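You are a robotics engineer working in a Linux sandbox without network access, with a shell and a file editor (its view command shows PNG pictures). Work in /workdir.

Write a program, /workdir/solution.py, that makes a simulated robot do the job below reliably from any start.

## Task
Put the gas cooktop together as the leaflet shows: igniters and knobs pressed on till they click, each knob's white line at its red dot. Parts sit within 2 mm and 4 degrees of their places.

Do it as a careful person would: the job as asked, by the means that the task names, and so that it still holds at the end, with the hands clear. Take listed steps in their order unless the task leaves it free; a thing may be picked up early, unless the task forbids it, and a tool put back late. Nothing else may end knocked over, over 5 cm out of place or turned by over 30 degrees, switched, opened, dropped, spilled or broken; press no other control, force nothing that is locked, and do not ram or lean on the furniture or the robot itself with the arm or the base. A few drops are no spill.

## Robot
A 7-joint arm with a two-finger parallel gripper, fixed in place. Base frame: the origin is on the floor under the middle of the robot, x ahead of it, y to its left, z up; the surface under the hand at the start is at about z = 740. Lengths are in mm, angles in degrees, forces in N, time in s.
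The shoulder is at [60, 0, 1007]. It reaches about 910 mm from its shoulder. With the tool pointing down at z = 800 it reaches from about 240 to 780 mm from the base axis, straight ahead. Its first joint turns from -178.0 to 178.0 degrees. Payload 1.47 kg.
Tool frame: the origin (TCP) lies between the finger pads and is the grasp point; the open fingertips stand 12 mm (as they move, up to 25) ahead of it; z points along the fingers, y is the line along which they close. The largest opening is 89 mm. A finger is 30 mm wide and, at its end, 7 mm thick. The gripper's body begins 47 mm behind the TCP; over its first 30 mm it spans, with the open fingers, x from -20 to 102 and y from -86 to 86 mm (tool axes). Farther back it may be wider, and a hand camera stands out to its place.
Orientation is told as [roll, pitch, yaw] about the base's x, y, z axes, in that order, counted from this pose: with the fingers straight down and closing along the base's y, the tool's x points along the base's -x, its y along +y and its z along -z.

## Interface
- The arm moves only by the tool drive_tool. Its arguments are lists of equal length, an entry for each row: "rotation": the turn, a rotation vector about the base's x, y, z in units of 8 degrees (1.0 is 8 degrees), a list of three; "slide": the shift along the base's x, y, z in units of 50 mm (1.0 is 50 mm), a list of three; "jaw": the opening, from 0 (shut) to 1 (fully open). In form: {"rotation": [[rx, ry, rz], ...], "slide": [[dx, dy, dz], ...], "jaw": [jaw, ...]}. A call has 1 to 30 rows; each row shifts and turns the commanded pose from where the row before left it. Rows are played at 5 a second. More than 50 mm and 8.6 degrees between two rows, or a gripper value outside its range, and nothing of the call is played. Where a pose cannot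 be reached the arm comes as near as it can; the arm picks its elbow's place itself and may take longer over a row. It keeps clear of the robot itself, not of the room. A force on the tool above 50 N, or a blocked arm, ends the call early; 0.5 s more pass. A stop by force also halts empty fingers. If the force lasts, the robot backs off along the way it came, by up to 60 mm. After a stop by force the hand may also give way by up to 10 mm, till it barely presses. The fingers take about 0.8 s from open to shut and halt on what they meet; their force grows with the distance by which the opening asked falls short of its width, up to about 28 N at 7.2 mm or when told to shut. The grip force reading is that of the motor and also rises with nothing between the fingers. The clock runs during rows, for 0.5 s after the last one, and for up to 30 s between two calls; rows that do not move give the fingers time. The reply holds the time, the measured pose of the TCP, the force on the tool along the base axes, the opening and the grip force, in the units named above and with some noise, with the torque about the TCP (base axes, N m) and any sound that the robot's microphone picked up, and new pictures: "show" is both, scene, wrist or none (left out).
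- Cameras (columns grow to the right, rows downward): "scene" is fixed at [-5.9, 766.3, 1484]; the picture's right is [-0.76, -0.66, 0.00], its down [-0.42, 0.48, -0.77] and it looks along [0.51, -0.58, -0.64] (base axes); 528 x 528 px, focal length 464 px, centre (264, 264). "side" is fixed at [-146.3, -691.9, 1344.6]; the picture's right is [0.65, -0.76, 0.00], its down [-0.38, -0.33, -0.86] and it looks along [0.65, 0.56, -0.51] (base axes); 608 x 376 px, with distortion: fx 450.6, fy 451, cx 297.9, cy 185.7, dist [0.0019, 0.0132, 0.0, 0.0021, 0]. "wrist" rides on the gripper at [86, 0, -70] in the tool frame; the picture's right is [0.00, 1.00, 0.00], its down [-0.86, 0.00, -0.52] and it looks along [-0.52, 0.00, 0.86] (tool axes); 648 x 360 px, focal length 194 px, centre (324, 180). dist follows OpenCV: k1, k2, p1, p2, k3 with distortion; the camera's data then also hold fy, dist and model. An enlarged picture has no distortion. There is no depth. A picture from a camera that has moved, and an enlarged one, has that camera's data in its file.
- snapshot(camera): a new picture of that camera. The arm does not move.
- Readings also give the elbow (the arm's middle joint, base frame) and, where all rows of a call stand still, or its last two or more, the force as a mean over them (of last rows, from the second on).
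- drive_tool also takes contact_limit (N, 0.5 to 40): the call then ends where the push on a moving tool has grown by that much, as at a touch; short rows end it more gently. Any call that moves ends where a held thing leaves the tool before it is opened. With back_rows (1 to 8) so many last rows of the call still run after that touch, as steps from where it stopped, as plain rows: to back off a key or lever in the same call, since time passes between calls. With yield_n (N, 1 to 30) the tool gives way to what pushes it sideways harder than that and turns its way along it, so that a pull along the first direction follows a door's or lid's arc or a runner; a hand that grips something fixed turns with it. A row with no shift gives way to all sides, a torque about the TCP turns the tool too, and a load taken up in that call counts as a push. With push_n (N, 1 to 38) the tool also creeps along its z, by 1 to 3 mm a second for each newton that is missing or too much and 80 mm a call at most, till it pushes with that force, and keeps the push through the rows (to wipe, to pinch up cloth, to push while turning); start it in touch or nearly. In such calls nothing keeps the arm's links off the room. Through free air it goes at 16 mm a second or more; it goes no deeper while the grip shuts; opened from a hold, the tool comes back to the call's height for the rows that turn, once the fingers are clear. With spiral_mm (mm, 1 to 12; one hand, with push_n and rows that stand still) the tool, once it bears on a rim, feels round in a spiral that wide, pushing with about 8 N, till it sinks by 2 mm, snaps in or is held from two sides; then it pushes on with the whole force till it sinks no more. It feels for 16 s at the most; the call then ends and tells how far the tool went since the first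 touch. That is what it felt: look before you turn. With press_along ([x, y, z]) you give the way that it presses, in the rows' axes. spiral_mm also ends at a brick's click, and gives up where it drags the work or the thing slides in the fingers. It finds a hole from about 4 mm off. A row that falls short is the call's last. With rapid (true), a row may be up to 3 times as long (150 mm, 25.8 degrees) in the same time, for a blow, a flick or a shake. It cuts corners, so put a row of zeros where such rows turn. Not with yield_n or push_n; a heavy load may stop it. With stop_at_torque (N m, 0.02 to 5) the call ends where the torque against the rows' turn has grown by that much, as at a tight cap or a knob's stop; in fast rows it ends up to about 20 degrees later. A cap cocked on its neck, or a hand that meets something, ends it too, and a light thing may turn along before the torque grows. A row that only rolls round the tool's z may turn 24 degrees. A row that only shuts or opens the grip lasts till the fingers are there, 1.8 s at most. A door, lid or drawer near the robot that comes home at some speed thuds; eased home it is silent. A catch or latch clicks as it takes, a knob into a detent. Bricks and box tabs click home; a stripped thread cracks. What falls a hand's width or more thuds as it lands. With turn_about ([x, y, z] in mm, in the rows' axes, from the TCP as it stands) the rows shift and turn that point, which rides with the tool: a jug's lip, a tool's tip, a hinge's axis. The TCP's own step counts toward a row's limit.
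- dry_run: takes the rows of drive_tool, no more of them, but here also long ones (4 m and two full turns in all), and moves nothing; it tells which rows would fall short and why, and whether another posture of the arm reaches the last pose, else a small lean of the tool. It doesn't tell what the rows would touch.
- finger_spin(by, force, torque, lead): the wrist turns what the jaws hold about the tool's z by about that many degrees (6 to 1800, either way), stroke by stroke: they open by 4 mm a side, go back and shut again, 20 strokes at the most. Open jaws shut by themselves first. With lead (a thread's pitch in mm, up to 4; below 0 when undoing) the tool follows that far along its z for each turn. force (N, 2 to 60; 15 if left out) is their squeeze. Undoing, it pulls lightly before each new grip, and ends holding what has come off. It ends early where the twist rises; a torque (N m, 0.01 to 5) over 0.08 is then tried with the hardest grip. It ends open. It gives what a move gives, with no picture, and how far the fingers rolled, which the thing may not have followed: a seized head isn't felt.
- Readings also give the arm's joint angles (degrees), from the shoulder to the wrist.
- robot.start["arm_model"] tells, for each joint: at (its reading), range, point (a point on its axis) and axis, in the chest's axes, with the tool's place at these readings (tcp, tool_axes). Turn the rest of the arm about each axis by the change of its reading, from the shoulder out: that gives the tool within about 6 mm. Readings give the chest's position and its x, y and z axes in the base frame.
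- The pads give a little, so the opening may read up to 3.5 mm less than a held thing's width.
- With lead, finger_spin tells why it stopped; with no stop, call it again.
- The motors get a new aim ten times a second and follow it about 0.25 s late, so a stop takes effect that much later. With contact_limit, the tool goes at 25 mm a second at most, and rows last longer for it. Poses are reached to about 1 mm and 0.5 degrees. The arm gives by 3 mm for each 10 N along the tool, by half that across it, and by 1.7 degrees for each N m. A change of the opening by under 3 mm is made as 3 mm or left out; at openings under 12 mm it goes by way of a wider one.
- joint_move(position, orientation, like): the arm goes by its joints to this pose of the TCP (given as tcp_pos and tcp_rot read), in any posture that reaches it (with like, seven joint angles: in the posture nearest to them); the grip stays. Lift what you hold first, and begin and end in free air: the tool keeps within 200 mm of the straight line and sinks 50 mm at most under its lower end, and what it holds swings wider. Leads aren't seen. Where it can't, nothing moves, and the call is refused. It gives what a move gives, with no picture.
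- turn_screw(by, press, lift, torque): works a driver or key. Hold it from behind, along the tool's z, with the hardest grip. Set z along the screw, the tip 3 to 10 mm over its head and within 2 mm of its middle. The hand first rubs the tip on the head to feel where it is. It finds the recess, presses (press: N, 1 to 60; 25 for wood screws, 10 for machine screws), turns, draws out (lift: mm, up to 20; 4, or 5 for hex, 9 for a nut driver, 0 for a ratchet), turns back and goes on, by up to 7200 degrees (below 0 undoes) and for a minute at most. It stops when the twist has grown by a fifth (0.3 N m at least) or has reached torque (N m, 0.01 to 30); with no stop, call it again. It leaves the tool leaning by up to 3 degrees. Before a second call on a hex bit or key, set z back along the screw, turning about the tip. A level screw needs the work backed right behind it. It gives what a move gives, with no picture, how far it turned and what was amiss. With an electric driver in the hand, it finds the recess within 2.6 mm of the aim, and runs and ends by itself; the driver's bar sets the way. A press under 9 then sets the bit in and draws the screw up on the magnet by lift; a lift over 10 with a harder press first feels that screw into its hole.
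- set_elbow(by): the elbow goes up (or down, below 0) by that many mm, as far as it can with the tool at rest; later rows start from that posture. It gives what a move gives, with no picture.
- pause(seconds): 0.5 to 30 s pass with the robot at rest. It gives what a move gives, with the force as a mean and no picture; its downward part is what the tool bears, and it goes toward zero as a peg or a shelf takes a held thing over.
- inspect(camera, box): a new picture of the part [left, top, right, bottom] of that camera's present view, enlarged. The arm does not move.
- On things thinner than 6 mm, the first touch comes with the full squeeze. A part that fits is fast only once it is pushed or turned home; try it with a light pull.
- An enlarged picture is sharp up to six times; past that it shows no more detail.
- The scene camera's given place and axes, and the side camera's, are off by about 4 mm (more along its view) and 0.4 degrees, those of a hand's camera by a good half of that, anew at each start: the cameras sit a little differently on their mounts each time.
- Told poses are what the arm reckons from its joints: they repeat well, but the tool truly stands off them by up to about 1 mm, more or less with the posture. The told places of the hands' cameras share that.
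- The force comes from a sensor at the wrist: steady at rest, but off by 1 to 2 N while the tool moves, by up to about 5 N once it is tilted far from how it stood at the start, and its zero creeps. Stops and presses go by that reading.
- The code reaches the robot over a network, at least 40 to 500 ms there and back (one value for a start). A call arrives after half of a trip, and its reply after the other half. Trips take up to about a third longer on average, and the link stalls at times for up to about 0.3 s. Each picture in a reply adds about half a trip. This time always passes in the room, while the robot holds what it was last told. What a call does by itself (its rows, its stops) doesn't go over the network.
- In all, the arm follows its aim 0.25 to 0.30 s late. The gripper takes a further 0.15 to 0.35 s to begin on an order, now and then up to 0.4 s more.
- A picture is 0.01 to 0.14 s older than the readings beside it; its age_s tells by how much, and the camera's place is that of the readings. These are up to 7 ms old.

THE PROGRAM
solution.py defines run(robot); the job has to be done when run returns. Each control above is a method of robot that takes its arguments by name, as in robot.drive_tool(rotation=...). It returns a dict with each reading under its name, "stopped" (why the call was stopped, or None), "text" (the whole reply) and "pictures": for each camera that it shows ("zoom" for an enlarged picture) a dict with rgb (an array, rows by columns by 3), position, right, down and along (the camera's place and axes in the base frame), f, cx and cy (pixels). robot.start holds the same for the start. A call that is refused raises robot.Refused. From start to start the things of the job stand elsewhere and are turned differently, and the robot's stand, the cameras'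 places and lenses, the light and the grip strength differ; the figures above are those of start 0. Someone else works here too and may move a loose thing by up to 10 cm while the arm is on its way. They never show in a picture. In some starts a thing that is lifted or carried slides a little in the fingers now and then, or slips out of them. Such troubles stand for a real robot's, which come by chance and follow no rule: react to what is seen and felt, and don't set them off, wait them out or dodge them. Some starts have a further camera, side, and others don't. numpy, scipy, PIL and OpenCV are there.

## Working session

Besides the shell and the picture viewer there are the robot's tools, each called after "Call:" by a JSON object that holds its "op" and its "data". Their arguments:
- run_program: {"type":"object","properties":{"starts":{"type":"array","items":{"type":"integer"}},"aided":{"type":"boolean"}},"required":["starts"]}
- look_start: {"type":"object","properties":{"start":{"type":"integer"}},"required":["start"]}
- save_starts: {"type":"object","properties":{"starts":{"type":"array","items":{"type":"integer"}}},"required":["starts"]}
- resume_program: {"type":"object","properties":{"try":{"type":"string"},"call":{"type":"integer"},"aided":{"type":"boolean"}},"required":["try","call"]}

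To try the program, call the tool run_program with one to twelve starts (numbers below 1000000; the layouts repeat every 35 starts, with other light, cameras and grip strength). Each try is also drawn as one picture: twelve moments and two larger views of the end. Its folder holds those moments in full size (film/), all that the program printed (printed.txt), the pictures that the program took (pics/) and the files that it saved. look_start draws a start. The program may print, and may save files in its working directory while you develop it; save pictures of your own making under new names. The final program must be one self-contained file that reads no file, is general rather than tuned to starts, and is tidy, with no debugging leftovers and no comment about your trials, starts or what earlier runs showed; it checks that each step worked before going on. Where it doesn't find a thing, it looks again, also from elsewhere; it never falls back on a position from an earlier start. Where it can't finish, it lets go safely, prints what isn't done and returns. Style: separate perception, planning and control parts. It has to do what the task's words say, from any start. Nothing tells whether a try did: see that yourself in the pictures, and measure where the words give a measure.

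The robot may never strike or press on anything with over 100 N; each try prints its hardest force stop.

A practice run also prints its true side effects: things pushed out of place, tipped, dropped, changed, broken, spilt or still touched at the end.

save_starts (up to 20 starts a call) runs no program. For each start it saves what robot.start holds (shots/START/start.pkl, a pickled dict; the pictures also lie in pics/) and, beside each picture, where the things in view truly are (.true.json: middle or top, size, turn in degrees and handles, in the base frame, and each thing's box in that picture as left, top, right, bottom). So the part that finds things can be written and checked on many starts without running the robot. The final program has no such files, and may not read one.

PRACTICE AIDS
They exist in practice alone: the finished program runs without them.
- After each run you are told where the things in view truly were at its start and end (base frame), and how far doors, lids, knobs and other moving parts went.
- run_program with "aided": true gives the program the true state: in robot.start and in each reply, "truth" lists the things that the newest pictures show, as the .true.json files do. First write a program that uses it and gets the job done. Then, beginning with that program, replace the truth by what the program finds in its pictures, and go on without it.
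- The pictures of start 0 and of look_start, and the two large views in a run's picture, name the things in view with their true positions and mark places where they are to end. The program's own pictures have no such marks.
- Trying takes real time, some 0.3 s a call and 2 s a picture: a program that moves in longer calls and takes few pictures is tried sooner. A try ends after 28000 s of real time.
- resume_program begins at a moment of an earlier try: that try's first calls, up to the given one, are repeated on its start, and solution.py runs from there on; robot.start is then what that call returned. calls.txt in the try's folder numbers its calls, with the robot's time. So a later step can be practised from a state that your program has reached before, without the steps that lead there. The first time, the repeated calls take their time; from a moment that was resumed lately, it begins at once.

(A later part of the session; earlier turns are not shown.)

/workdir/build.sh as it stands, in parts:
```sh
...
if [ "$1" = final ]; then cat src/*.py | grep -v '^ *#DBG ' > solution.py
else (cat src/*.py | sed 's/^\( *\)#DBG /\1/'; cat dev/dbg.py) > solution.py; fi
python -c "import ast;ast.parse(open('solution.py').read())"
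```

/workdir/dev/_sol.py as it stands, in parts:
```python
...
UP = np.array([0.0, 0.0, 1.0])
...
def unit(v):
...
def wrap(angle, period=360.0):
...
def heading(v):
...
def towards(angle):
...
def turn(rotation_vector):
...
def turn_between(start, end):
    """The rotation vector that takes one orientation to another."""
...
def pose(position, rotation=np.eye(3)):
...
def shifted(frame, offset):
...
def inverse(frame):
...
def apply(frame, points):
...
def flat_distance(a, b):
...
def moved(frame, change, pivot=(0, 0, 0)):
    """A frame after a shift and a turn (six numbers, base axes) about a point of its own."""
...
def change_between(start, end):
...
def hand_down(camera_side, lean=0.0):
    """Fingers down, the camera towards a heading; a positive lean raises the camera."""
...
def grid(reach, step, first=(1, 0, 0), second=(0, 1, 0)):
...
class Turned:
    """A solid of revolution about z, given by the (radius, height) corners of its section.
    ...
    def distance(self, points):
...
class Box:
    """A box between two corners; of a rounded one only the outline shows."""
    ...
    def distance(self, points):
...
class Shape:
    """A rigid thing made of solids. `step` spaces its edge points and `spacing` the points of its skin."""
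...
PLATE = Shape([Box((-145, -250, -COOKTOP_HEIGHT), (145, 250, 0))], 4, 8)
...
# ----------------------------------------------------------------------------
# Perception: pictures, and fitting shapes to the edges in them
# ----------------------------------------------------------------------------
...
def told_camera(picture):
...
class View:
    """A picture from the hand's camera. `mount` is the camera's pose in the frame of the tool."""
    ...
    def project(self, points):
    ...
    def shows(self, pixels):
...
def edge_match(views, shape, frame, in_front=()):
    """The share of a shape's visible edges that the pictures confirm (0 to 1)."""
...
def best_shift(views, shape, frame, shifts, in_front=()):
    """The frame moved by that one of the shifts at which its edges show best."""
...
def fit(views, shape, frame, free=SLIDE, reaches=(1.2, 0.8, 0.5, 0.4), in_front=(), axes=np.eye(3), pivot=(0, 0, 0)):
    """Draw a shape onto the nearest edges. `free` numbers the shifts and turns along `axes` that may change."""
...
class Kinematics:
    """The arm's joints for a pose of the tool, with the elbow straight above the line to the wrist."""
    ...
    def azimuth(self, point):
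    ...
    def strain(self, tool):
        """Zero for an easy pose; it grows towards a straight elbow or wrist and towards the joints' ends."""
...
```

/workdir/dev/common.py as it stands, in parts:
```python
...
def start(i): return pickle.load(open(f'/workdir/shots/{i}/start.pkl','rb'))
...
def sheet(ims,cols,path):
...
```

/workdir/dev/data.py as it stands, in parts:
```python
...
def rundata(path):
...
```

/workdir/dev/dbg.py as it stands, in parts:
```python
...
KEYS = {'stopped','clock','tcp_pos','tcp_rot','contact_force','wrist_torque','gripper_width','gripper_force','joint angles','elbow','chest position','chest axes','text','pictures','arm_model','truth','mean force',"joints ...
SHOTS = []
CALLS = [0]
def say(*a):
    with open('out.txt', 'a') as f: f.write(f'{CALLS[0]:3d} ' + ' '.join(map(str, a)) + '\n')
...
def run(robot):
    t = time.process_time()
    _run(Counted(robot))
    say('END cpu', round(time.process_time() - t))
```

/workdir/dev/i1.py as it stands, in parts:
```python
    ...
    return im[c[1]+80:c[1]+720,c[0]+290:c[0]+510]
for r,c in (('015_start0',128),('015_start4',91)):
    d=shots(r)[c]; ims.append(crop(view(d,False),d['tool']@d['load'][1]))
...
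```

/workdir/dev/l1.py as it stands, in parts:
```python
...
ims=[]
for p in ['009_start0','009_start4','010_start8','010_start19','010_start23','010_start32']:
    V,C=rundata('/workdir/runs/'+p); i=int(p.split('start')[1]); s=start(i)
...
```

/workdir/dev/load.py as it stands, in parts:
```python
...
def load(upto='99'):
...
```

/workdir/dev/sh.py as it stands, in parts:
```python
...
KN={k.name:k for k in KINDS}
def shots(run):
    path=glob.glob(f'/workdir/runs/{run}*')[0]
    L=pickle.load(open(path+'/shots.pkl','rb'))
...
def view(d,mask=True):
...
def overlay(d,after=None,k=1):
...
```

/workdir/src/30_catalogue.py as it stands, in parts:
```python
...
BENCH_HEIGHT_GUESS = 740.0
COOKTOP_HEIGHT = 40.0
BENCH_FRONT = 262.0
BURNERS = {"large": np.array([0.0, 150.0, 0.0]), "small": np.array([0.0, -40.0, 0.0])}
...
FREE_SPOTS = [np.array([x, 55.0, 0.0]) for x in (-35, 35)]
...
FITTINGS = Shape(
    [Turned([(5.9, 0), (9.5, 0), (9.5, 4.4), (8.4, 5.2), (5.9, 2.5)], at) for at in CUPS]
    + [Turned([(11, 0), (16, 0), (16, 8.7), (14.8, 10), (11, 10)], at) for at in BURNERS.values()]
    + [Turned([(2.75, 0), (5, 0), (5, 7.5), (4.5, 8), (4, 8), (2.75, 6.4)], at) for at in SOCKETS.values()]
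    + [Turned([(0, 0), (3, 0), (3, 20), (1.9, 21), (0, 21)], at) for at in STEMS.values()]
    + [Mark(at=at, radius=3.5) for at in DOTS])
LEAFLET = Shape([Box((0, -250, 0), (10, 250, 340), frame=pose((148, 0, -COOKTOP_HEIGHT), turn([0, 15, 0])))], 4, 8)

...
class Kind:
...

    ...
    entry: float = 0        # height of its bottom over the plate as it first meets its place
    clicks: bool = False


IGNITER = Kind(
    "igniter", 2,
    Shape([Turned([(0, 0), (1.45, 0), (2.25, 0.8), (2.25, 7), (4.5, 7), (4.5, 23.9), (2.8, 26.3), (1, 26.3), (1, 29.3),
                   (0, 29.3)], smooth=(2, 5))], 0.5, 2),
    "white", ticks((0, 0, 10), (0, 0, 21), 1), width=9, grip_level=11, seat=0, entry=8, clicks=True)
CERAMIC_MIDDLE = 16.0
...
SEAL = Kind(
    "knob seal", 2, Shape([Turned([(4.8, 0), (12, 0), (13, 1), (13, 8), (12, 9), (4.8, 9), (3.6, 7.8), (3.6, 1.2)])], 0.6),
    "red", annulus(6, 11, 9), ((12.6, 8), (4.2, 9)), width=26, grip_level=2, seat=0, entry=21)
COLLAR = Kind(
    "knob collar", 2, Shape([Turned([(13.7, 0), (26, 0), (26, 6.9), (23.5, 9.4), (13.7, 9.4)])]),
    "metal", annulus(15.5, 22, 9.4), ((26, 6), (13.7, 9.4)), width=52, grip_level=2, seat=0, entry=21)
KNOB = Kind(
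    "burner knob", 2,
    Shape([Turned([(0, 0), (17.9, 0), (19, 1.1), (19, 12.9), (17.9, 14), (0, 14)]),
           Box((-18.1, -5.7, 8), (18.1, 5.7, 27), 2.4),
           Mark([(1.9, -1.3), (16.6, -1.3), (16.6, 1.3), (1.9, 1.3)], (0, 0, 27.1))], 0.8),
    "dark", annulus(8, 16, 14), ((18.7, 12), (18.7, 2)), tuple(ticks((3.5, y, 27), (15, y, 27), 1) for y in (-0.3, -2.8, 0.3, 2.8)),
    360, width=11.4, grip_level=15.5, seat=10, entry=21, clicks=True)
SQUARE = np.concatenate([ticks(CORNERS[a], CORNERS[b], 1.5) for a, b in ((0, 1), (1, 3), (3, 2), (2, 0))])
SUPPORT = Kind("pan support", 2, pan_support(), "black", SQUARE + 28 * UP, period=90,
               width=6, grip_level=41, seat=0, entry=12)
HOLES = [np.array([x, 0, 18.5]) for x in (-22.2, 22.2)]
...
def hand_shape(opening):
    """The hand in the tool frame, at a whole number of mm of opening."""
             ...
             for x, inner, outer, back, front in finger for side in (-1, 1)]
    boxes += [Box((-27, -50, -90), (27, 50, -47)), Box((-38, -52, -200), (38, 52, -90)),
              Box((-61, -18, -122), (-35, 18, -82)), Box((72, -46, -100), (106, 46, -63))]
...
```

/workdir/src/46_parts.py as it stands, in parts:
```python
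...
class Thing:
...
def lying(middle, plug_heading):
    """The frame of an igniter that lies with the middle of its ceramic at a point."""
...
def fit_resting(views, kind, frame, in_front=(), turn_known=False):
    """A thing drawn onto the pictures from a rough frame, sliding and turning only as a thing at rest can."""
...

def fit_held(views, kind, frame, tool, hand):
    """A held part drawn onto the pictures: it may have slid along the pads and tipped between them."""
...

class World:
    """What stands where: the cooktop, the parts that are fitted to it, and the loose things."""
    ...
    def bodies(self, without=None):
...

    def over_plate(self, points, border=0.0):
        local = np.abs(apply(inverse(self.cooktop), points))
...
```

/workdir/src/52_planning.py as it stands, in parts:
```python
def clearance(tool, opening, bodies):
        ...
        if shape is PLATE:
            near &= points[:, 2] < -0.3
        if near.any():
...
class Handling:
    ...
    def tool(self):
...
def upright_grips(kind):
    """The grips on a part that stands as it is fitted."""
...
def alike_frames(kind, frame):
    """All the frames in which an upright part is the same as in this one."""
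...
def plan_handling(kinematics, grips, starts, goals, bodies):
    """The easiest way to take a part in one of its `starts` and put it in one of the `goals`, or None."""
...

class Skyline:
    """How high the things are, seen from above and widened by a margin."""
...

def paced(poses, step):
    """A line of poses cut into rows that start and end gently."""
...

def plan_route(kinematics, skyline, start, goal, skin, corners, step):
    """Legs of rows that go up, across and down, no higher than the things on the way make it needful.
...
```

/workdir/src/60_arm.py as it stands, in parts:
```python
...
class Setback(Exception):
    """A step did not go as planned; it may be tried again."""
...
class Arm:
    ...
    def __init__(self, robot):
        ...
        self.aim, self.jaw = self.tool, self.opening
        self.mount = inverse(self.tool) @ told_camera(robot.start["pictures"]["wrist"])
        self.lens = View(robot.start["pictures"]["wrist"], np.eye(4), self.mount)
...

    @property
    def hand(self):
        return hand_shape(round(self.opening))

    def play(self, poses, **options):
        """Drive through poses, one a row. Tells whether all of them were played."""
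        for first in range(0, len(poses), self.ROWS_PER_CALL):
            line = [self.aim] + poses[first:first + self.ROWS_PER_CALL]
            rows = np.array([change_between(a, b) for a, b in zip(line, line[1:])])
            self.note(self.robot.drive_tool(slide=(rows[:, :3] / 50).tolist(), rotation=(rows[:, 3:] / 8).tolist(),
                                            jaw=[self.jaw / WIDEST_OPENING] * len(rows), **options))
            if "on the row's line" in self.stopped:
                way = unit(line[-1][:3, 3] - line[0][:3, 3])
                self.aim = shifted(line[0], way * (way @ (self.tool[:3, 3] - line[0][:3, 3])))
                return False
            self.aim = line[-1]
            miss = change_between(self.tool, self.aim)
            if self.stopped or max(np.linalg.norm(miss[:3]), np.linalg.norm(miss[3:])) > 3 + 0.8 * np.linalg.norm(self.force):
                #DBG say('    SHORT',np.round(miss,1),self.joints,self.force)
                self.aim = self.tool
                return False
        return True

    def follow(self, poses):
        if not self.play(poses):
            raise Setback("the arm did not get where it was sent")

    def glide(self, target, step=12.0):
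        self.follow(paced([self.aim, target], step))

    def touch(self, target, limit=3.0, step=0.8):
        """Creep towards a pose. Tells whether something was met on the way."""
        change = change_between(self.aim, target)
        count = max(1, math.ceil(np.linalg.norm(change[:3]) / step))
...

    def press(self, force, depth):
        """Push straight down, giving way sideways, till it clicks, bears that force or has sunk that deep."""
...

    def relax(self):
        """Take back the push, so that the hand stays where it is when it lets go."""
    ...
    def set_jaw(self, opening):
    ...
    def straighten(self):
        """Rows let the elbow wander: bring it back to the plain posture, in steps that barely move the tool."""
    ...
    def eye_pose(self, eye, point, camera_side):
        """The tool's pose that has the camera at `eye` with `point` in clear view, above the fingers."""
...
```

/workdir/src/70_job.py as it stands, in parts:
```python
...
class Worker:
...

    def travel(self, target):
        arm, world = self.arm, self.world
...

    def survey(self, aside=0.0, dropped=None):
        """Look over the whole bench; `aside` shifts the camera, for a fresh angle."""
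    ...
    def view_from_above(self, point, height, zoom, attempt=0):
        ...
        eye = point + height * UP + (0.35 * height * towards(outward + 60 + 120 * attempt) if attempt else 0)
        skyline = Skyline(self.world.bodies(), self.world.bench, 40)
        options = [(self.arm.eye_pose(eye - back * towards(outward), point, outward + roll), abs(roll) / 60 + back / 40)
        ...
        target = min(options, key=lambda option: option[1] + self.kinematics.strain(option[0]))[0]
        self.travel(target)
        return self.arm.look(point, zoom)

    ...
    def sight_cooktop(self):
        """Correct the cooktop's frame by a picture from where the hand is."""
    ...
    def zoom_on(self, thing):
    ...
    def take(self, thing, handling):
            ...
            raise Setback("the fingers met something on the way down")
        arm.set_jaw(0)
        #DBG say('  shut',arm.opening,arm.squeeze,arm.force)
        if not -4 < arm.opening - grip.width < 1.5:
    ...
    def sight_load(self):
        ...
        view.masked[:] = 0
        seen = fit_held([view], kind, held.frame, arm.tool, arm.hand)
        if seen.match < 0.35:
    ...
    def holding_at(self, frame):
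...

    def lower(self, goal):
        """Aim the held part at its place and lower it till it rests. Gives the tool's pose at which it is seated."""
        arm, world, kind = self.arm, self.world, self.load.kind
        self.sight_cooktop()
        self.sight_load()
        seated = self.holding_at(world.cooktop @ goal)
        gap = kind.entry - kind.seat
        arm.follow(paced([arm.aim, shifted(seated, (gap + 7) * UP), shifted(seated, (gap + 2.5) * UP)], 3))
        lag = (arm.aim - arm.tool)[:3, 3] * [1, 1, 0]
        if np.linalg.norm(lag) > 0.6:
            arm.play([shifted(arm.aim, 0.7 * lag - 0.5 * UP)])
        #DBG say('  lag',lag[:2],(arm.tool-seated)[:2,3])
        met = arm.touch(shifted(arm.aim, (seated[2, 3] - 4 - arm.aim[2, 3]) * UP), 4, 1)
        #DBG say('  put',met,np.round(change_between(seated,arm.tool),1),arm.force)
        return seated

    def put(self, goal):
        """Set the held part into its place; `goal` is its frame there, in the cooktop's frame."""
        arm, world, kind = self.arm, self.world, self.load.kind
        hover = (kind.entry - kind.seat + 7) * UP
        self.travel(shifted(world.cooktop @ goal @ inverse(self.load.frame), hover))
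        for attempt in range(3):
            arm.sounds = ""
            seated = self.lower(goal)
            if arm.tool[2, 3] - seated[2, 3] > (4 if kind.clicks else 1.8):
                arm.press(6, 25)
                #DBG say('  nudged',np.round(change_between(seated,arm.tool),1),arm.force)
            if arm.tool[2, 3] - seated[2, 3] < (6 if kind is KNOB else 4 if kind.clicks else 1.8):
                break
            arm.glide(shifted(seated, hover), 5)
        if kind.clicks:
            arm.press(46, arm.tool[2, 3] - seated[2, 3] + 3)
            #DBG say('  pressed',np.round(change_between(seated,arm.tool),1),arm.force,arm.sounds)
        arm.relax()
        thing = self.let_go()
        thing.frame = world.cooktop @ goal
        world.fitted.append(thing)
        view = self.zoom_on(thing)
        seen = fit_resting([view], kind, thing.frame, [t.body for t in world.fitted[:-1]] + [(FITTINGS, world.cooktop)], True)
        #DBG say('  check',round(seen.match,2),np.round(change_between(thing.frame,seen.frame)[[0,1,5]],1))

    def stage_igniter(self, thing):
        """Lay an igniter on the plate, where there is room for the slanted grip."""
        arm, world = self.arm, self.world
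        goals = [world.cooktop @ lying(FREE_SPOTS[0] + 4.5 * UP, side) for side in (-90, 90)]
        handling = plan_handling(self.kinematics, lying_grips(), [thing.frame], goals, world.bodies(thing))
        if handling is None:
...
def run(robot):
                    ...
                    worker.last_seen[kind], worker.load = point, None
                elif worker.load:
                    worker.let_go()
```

View /tmp/a.png

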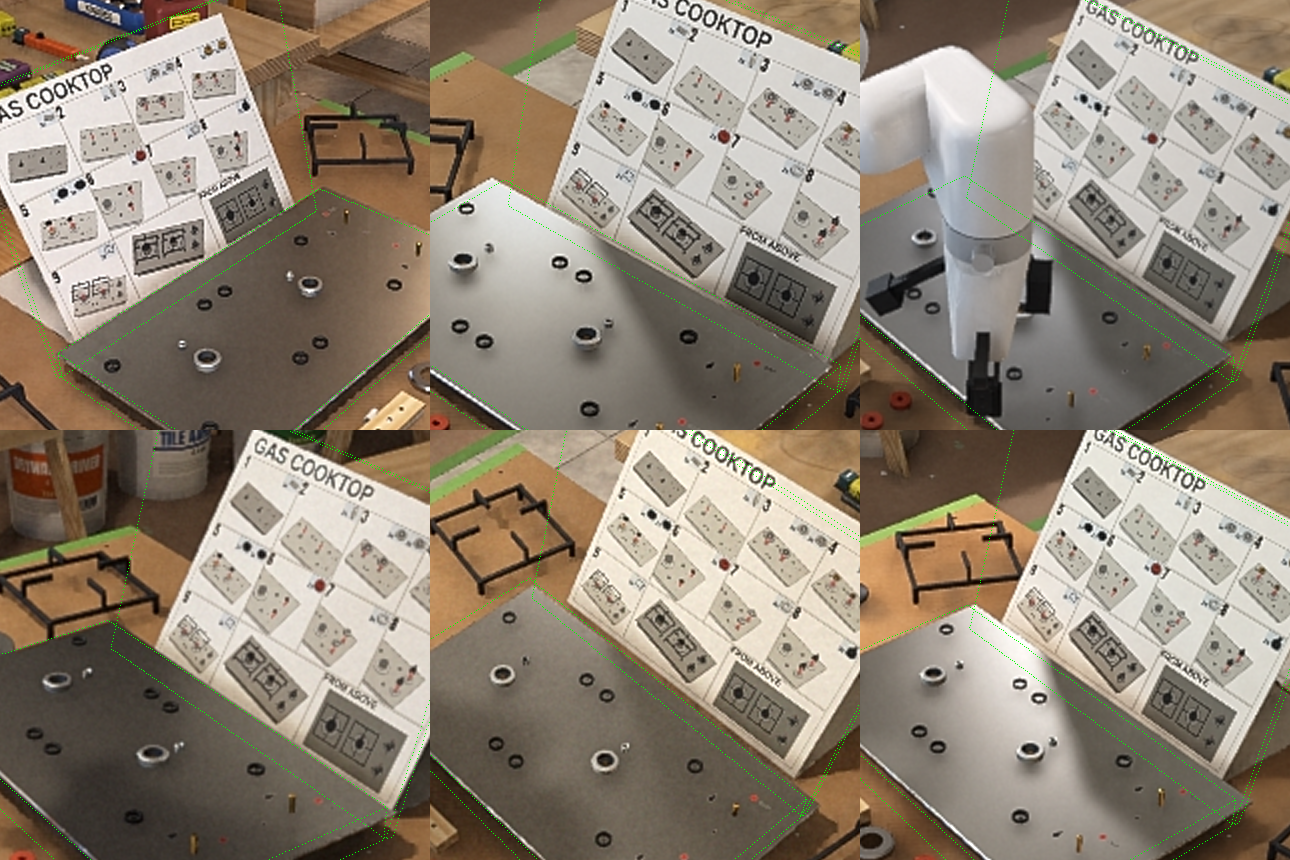

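```bash
cd /workdir/dev; cat > l2.py <<'E'
from sh import *
from data import rundata
D=[]
for p in ['009_start0','009_start4','010_start19','010_start32']:
    V,C=rundata('/workdir/runs/'+p); i=int(p.split('start')[1]); s=start(i)
    for cam in ('scene','side'):
        if cam in s['pictures']:
            pic=s['pictures'][cam]; V.append(View(pic,told_camera(pic),np.eye(4)))
    D.append((V[:4]+V[-2:],C))
mk=lambda x:Shape([Box((0,-x[0],0),(0.1,x[0],x[1]),frame=pose((x[2],0,-40),turn([0,x[3],0])))],4,40)
x=np.array([212,320,150,15.])
for it in range(3):
    for i,R in ((0,24),(1,40),(2,20),(3,6)):
        sc=[]
        for dl in np.linspace(-R,R,17)/(2*it+1):
            y=x.copy(); y[i]+=dl; sh=mk(y); sc.append((np.mean([edge_match(V,sh,C,[(PLATE,C)]) for V,C in D]),tuple(y)))
        m,x=max(sc); x=np.array(x)
    print(m,x)
# underside from low views
ims=[]
S_=shots('015_start0')
for c,d in S_.items():
    if d['cooktop'] is None: continue
    v=view(d,False); e=apply(inverse(d['cooktop']),v.eye)
    P=apply(d['cooktop'],(-135,e[1],-25))
    if e[0]<-200 and e[2]<130 and v.shows(v.project(P)[None])[0]: print(c,d['tag'],e); ims.append(overlay(d))
sheet(ims[:4],2,'/tmp/a.png')
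E
python l2.py
```

```text
0.40677859776877234 [230. 300. 150.  15.]
0.4164431887270023 [229.   298.33 152.5   15.25]
0.42831245900776616 [227.8  297.33 153.    16.  ]Traceback (most recent call last):
  File "/workdir/dev/l2.py", line 27, in <module>
    sheet(ims[:4],2,'/tmp/a.png')
    ~~~~~^^^^^^^^^^^^^^^^^^^^^^^^
  File "/workdir/dev/common.py", line 27, in sheet
    h=max(i.shape[0] for i in ims); w=max(i.shape[1] for i in ims)
ValueError: max() iterable argument is empty
```

View /tmp/a.png

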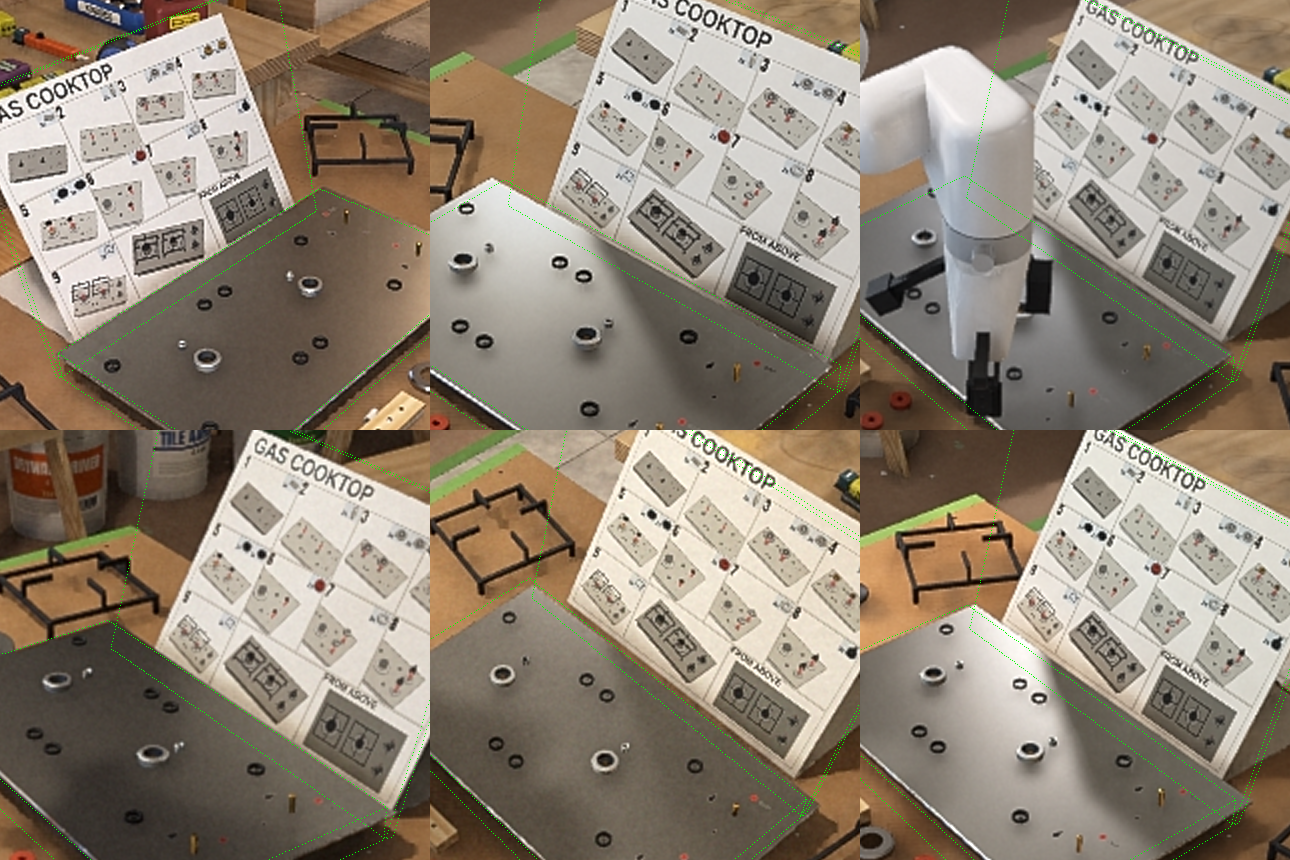

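```bash
cd /workdir; python - <<'E'
def sub(p,*pairs):
    s=open(p).read()
    for a,b in pairs:
        assert a in s,(p,a)
        s=s.replace(a,b)
    open(p,'w').write(s)
def cut(p,a,b,new):
    s=open(p).read(); i=s.index(a); j=s.index(b,i) if b else len(s); open(p,'w').write(s[:i]+new+s[j:])
sub('src/30_catalogue.py',
 ("COOKTOP_HEIGHT = 40.0","COOKTOP_HEIGHT = 39.2"),("- 30.04","- 29.3"),
 ("Box((0, -250, 0), (10, 250, 340)","Box((0, -232, 0), (10, 232, 335)"),
 ("    clicks: bool = False\n","    clicks: bool = False\n    squash: float = 0       # for a soft part, how far the fingers may squeeze it\n"),
 ("width=26, grip_level=2, seat=0, entry=21)","width=26, grip_level=2, seat=0, entry=21, squash=0.8)"),
 ("seat=10, entry=21","seat=9.3, entry=21"),
 ("Box((-38, -52, -200), (38, 52, -90))","Box((-38, -52, -260), (38, 52, -90))"),
 ("Turned([(0, 0), (1.45, 0), (2.25, 0.8), (2.25, 7), (4.5, 7), (4.5, 23.9), (2.8, 26.3), (1, 26.3), (1, 29.3),\n                   (0, 29.3)]",
  "Turned([(0, 0.2), (1.3, 0.2), (2.2, 1), (2.2, 7.1), (4.5, 7.1), (4.5, 23.8), (2.8, 26.2), (1, 26.2), (1, 29.2),\n                   (0, 29.2)]"),
 ("seat=0, entry=8","seat=0.8, entry=8"))
cut('src/46_parts.py','def fit_held','class World','''def fit_held(view, kind, frame, hand):
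    """A held part drawn onto a picture: it may have slid along the pads and tipped between them.

    One picture hardly tells the distance, so that is left as it was unless a change fits clearly better.
    """
    shape, in_front = kind.shape, [(hand, view.tool)]
    across = view.tool[:3, 1]
    sideways = unit(np.cross(across, apply(frame, shape.middle) - view.eye))
    depth = np.cross(sideways, across)
    axes = np.c_[sideways, across, frame[:3, 2] if kind.period else depth]
    spin = (5,) if kind.period or kind is IGNITER else ()
    start = best_shift([view], shape, frame, grid(5, 0.4, sideways, 0.25 * across), in_front)
    found = fit([view], shape, start, (0, 1) + spin, (1.2, 0.8, 0.5, 0.4), in_front, axes, shape.middle)
    steady = Thing(kind, found, edge_match([view], shape, found, in_front))
    if kind is IGNITER:
        #DBG say('  held',f'{steady.match:.2f}',np.round(np.kron(np.eye(2),axes.T)@change_between(frame,steady.frame),1))
        return steady
    tipped = [moved(frame, np.r_[0, 0, 0, angle * across], shape.middle) for angle in (0, -4, 4, -8, 8, -13, 13, -19, 19)]
    starts = sorted((best_shift([view], shape, start, grid(9, 0.75, sideways, depth), in_front) for start in tipped),
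                    key=lambda start: -edge_match([view], shape, start, in_front))
    fits = [fit([view], shape, start, (0, 1, 2, 4) + spin, (1.2, 0.8, 0.5, 0.4), in_front, axes, shape.middle)
            for start in starts[:3] + [found]]
    slid = max((Thing(kind, f, edge_match([view], shape, f, in_front)) for f in fits), key=lambda thing: thing.match)
    #DBG say('  held', *[f'{t.match:.2f} {np.round(np.kron(np.eye(2),np.array([np.cross(across,UP),across,UP]))@change_between(frame,t.frame),1)}' for t in (steady,slid)])
    return slid if slid.match > steady.match + 0.05 else steady


''')
sub('src/46_parts.py',("    axes = np.c_[sideways, across, frame[:3, 2] if kind.period else depth]\n","    axes = np.c_[sideways, across, frame[:3, 2] if kind.period else depth]\n"))
sub('src/52_planning.py',("points[:, 2] < -0.3","points[:, 2] < -1"))
cut('src/52_planning.py','class Skyline','def paced','''class Room:
    """The free space: within reach, off the leaflet, and over the low things with a margin."""

    CELL, REACH = 5.0, 1200.0

    def __init__(self, kinematics, world, margin):
        self.kinematics, self.to_leaflet = kinematics, inverse(world.leaflet)
        self.corners = [apply(world.cooktop, (x, y, 0)) for x in (-100, -20) for y in (-370, -250, 0, 250, 370)]
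        self.heights = np.full((round(2 * self.REACH / self.CELL),) * 2, world.bench + 15)
        points = np.concatenate([apply(frame, shape.skin) for shape, frame in world.bodies() if shape is not LEAFLET])
        np.maximum.at(self.heights, self.cells(points), points[:, 2])
        self.heights = ndimage.grey_dilation(self.heights, size=7) + margin

    def cells(self, points):
        return tuple(np.clip((points[:, :2] + self.REACH) / self.CELL, 0, len(self.heights) - 1).astype(int).T)

    def lift(self, tool, skin):
        """How far the tool must rise for the points that ride with it to be over everything."""
        points = apply(tool, skin)
        return max(0.0, float((self.heights[self.cells(points)] - points[:, 2]).max()))

    def trouble(self, tool, skin):
        """Zero for a pose that the arm reaches, well clear of the leaflet."""
        joints = self.kinematics.joints(tool)
        stretch = 30 if joints is None else max(0.0, 28 - joints[3])
        return stretch + 3 * (15 - LEAFLET.distance(apply(self.to_leaflet @ tool, skin), 15.0).min())


''')
cut('src/52_planning.py','def plan_route',None,'''def plan_track(room, start, goal, skin, via, timing):
    """Poses from over the start to over the goal, no higher than the things on the way make it needful.

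    The hand turns between the two shares of the way that `timing` gives. Also tells the track's cost.
    """
    kinematics = room.kinematics
    sides = [heading(frame[:3, 1]) + 90 for frame in (start, goal)]
    leans = [hand_down(side).T @ frame[:3, :3] for side, frame in zip(sides, (start, goal))]
    swing = (wrap(kinematics.azimuth(goal[:3, 3]) - kinematics.azimuth(start[:3, 3]))
             + kinematics.roll(goal) - kinematics.roll(start))
    tip = turn_between(*leans)
    stations = np.array([start[:3, 3], *via, goal[:3, 3]])
    lengths = np.cumsum([0] + [flat_distance(a, b) + 1e-3 for a, b in zip(stations, stations[1:])])
    count = math.ceil(max(lengths[-1] / 12, (abs(swing) + np.linalg.norm(tip)) / 5 / np.ptp(timing))) + 1
    shares = np.linspace(0, 1, count)
    places = np.c_[np.array([np.interp(shares * lengths[-1], lengths, stations[:, i]) for i in (0, 1)]).T,
                   start[2, 3] + shares * (goal[2, 3] - start[2, 3])]
    poses = [pose(place, hand_down(sides[0] + turned * swing) @ turn(turned * tip) @ leans[0])
             for place, turned in zip(places, np.interp(shares, timing, (0, 1)))]
    needed = ndimage.maximum_filter1d([p[2, 3] + room.lift(p, skin) for p in poses], 5)
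    heights = (needed - 8 * np.abs(np.arange(count) - np.arange(count)[:, None])).max(1)
    nearest = min(flat_distance(place, kinematics.shoulder) for place in places)
    cost = lengths[-1] + 4 * heights.max() + 20 * max(0, 230 - nearest)
    return [shifted(p, (height - p[2, 3]) * UP) for p, height in zip(poses, heights)], cost


def best_track(room, start, goal, skin):
    """The cheapest track that is free of trouble, or else the one with the least."""
    tried = []
    for timing in ((0, 1), (0.4, 1), (0, 0.5)):
        tracks = [plan_track(room, start, goal, skin, via, timing) for via in [[]] + [[c] for c in room.corners]]
        for track, _ in sorted(tracks, key=lambda found: found[1]):
            tried.append((sum(room.trouble(p, skin) for p in track[1:-1:3]), track))
            if tried[-1][0] == 0:
                return track
    #DBG say('    troubled route',round(min(t[0] for t in tried),1))
    return min(tried, key=lambda found: found[0])[1]


def plan_route(room, start, goal, skin, step):
    """Legs of rows that go up, across and down; `skin` holds the points of the hand and its load."""
    track = best_track(room, start, goal, skin)
    swing = sum(np.linalg.norm(change_between(a, b)[3:]) for a, b in zip(track, track[1:]))
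    cuts = np.linspace(0, len(track) - 1, math.ceil(max(len(track) / 35, swing / 70)) + 1).astype(int)
    legs = [paced(track[first:last + 1], step) for first, last in zip(cuts, cuts[1:])]
    return [paced([start, track[0]], step / 2) + legs[0], *legs[1:], paced([track[-1], goal], step / 2)]


''')
cut('src/60_arm.py','    def press(self','    def relax','''    @property
    def push(self):
        """The force on the tool since it was last weighed."""
        return self.force - self.weight

    def weigh(self):
        self.weight = self.force

    def press(self, force, depth):
        """Push straight down, giving way sideways, till it clicks, bears that force or has sunk that deep."""
        floor = self.tool[2, 3] - depth
        for _ in range(25):
            if self.clicked or self.push[2] > force - 1 or self.tool[2, 3] < floor:
                return
            sideways = self.push * [1, 1, 0]
            step = unit(sideways) * np.clip(0.3 * (np.linalg.norm(sideways) - 0.7), 0, 1.5)
            step -= np.clip(0.35 * (force - self.push[2]), 1, 3.5) * UP
            self.follow([shifted(self.aim, step / 2), shifted(self.aim, step)])
            #DBG say('   push',np.round(self.tool[:3,3],1),round(self.aim[2,3]-self.tool[2,3],1),self.push,self.sounds)

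    def rub(self, radius):
        """Bear lightly on what was met and go once round a circle. Tells whether the tool sank in."""
        centre, height = pose(np.r_[self.aim[:2, 3], self.tool[2, 3] - 2.5], self.aim[:3, :3]), self.tool[2, 3]
        for angles in np.split(np.arange(0, 360, 30), 2):
            self.follow([shifted(centre, radius * towards(angle)) for angle in angles])
            #DBG say('   rub',radius,np.round((self.tool-centre)[:2,3],1),round(self.tool[2,3]-height,1),self.push)
            if self.tool[2, 3] < height - 1.3:
                self.follow([pose(self.tool[:3, 3], self.aim[:3, :3])])
                return True
        self.follow([centre])
        return False

''')
sub('src/60_arm.py',('''        self.mount = inverse''','''        self.weigh()
        self.mount = inverse'''))
cut('src/70_job.py','    def travel','    def survey','''    @property
    def skin(self):
        """The points that ride with the tool."""
        arm = self.arm
        skins = [hand_shape(round(opening)).skin[::2] for opening in (arm.opening, max(arm.jaw, arm.opening))]
        return np.concatenate(skins + ([apply(self.load.frame, self.load.kind.shape.skin)] if self.load else []))

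    def travel(self, target):
        arm, room = self.arm, Room(self.kinematics, self.world, 12 if self.load else 25)
        *legs, descent = plan_route(room, arm.aim, target, self.skin, 24 if self.load else 42)
        for leg in legs:
            arm.follow(leg)
            arm.straighten()
        arm.follow(descent)

''')
cut('src/70_job.py','        skyline = Skyline(self.world','        self.travel(target)\n        return','''        room, skin = Room(self.kinematics, self.world, 40), self.skin
        options = [(self.arm.eye_pose(eye - back * towards(outward), point, outward + roll), abs(roll) / 60 + back / 40)
                   for roll in (0, -45, 45, -90, 90) for back in (0, 50, 100, 150, 200)]
        options = [(shifted(target, room.lift(target, skin) * UP), cost) for target, cost in options]
        target = min(options, key=lambda o: o[1] + self.kinematics.strain(o[0]) + room.trouble(o[0], skin))[0]
''')
sub('src/70_job.py',
 ("fit_held([view], kind, held.frame, arm.tool, arm.hand)","fit_held(view, kind, held.frame, arm.hand)"),
 ("        arm.set_jaw(0)\n","        arm.set_jaw(grip.width - kind.squash if kind.squash else 0)\n"),
 ("        thing = self.let_go()\n        thing.frame = handling.goal\n        self.sight_cooktop()\n","        thing = self.let_go()\n        place = inverse(world.cooktop) @ handling.goal\n        self.sight_cooktop()\n        thing.frame = world.cooktop @ place\n"),
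 ("        goals = [world.cooktop @ lying(FREE_SPOTS[0] + 4.5 * UP, side) for side in (-90, 90)]\n",
  "        goals = [world.cooktop @ lying(spot + 4.5 * UP, side) for spot in FREE_SPOTS for side in (-90, 90)]\n        goals = [goal for goal in goals if world.is_free(goal[:3, 3], 40, thing)][:2]\n"))
sub('src/46_parts.py',("    def over_plate(self",'''    def is_free(self, point, radius, without=None):
        return all(flat_distance(point, thing.middle) > radius + thing.kind.shape.radius
                   for thing in self.loose if thing is not without)

    def over_plate(self'''))
cut('src/70_job.py','    def lower(self','    def stage_igniter','''    def lower(self, goal):
        """Aim the held part at its place and lower it till it rests. Gives the tool's height at which it is seated."""
        arm, world, kind = self.arm, self.world, self.load.kind
        self.sight_cooktop()
        self.sight_load()
        seated = self.holding_at(world.cooktop @ goal)
        gap, level = kind.entry - kind.seat, seated[2, 3]
        arm.follow(paced([arm.aim, shifted(seated, (gap + 7) * UP), shifted(seated, (gap + 2.5) * UP)], 3))
        arm.weigh()
        #DBG say('  lag',(arm.tool-seated)[:2,3])
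        arm.follow([shifted(arm.aim, (arm.aim - arm.tool)[:3, 3] * [0.5, 0.5, 0] - 0.5 * UP)] * (flat_distance(arm.aim[:3, 3], arm.tool[:3, 3]) > 0.7))
        radii = [1.8, 2.6, 3.6]
        while True:
            met = arm.touch(shifted(arm.aim, (level - kind.sag - 3 - arm.aim[2, 3]) * UP), 4, 1)
            #DBG say('  put',met,np.round(change_between(seated,arm.tool),1),arm.push)
            if arm.tool[2, 3] < level + kind.slack or not radii:
                return level
            while radii and not arm.rub(radii.pop(0)):
                pass

    def put(self, goal):
        """Set the held part into its place; `goal` is its frame there, in the cooktop's frame."""
        arm, world, kind = self.arm, self.world, self.load.kind
        hover = kind.entry - kind.seat + 7
        self.travel(shifted(world.cooktop @ goal @ inverse(self.load.frame), hover * UP))
        for attempt in range(3):
            arm.sounds = ""
            level = self.lower(goal)
            if arm.tool[2, 3] < level + kind.slack:
                break
            #DBG if kind is SEAL: arm.press(25,25); say('  forced',arm.tool[2,3]-level,arm.push); break
            arm.glide(shifted(arm.aim, (level + hover - arm.aim[2, 3]) * UP), 5)
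        else:
            raise Setback("it does not go into its place")
        if kind.clicks:
            arm.press(46, arm.tool[2, 3] - level + 3)
            #DBG say('  pressed',round(arm.tool[2,3]-level,1),arm.push,arm.sounds)
        arm.relax()
        thing = self.let_go()
        thing.frame = world.cooktop @ goal
        world.fitted.append(thing)
        view = self.zoom_on(thing)
        seen = fit_resting([view], kind, thing.frame, [t.body for t in world.fitted[:-1]] + [(FITTINGS, world.cooktop)], True)
        #DBG say('  check',round(seen.match,2),np.round(change_between(thing.frame,seen.frame)[[0,1,5]],1))

''')
sub('src/30_catalogue.py',("    squash: float = 0 ","    slack: float = 2        # how far over its seat it may seem to rest once it is in its place\n    sag: float = 0          # how far it may droop from the fingers\n    squash: float = 0 "),
  ("entry=8, clicks=True","entry=8, clicks=True, slack=4"),("entry=21, clicks=True","entry=21, clicks=True, slack=4"),("seat=0, entry=12)","seat=0, entry=12, sag=4)"))
sub('src/70_job.py',('''                elif worker.load:
                    worker.let_go()
''','''                elif worker.load:
                    return
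        else:
            return
'''))
sub('dev/dbg.py',("    t = time.process_time()\n","    t = time.process_time()\n    if ONLY: STEPS[:] = [s for s in STEPS if s[0] in ONLY]\n"),("SHOTS = []\n","SHOTS = []\nONLY = [IGNITER, SEAL, COLLAR, KNOB, SUPPORT]\n"))
E
./build.sh; cd dev;  export OMP_NUM_THREADS=1 OPENBLAS_NUM_THREADS=1; cat > r1.py <<'E'
from sh import *
import time
S_=shots('015_start4'); d=S_[max(c for c in S_ if c<=819)]; K=Kinematics(start(4)); W=world(d)
th=min([t for t in W.loose if t.kind is SUPPORT],key=lambda t:np.linalg.norm(t.middle-[780,329,766]))
goals=alike_frames(SUPPORT,W.cooktop@pose(BURNERS['small']))
h=plan_handling(K,upright_grips(SUPPORT),alike_frames(SUPPORT,th.frame),goals,W.bodies(th))
t=time.time(); R=Room(K,W,25); sk=hand_shape(20).skin
tr=best_track(R,d['tool'],shifted(h.tool,55*UP),sk); print(len(tr),[round(R.trouble(p,sk)) for p in tr],time.time()-t)
W.loose.remove(th); R=Room(K,W,12); sk=np.concatenate([sk,apply(inverse(h.grip.tool),SUPPORT.shape.skin)])
tr=best_track(R,h.tool,shifted(h.goal@h.grip.tool,19*UP),sk); print(len(tr),[round(R.trouble(p,sk)) for p in tr],[round(p[2,3]) for p in tr],time.time()-t)
for r,c in (('015_start0',128),('015_start4',91),('015_start4',698),('015_start0',813),('015_start0',742),('015_start4',640)):
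    d=shots(r)[c]; v=view(d,False); v.tool=d['tool']; k=KN[d['load'][0]]; F=d['tool']@d['load'][1]; t=time.time(); th=fit_held(v,k,F,hand_shape(round(d['opening']))); print(k.name,round(th.match,2),change_between(F,th.frame),round(time.time()-t,1))
E
python r1.py
```

```text
8 [0, 0, 0, 0, 0, 0, 30, 30] 0.09493446350097656
44 [0, 0, 0, 0, 0, 0, 0, 0, 0, 0, 0, 0, 0, 0, 0, 0, 0, 0, 0, 0, 0, 0, 0, 0, 0, 0, 0, 0, 0, 0, 0, 0, 0, 0, 0, 0, 0, 0, 0, 0, 0, 0, 0, 0] [832, 832, 832, 832, 832, 832, 832, 832, 832, 832, 832, 832, 838, 846, 854, 862, 870, 878, 886, 894, 894, 894, 894, 894, 894, 894, 894, 894, 894, 886, 878, 886, 894, 894, 894, 894, 894, 894, 894, 894, 894, 894, 886, 878] 0.2653486728668213
igniter 0.81 [ 0.09 -0.08  0.15  0.03  0.07  0.02] 0.0
igniter 0.77 [-0.73 -0.55 -0.44 -1.11  1.11  0.45] 0.0
knob collar 0.76 [  0.75   0.5    0.19   7.75 -10.94  -0.05] 0.6
pan support 0.87 [-0.14 -1.06 -1.45 -1.4  -0.02  0.18] 0.7
burner knob 0.83 [ 0.58  0.07 -0.52 -0.    0.    0.43] 0.4
knob seal 0.83 [-0.34 -0.18  0.36  0.    0.    0.  ] 0.4
```

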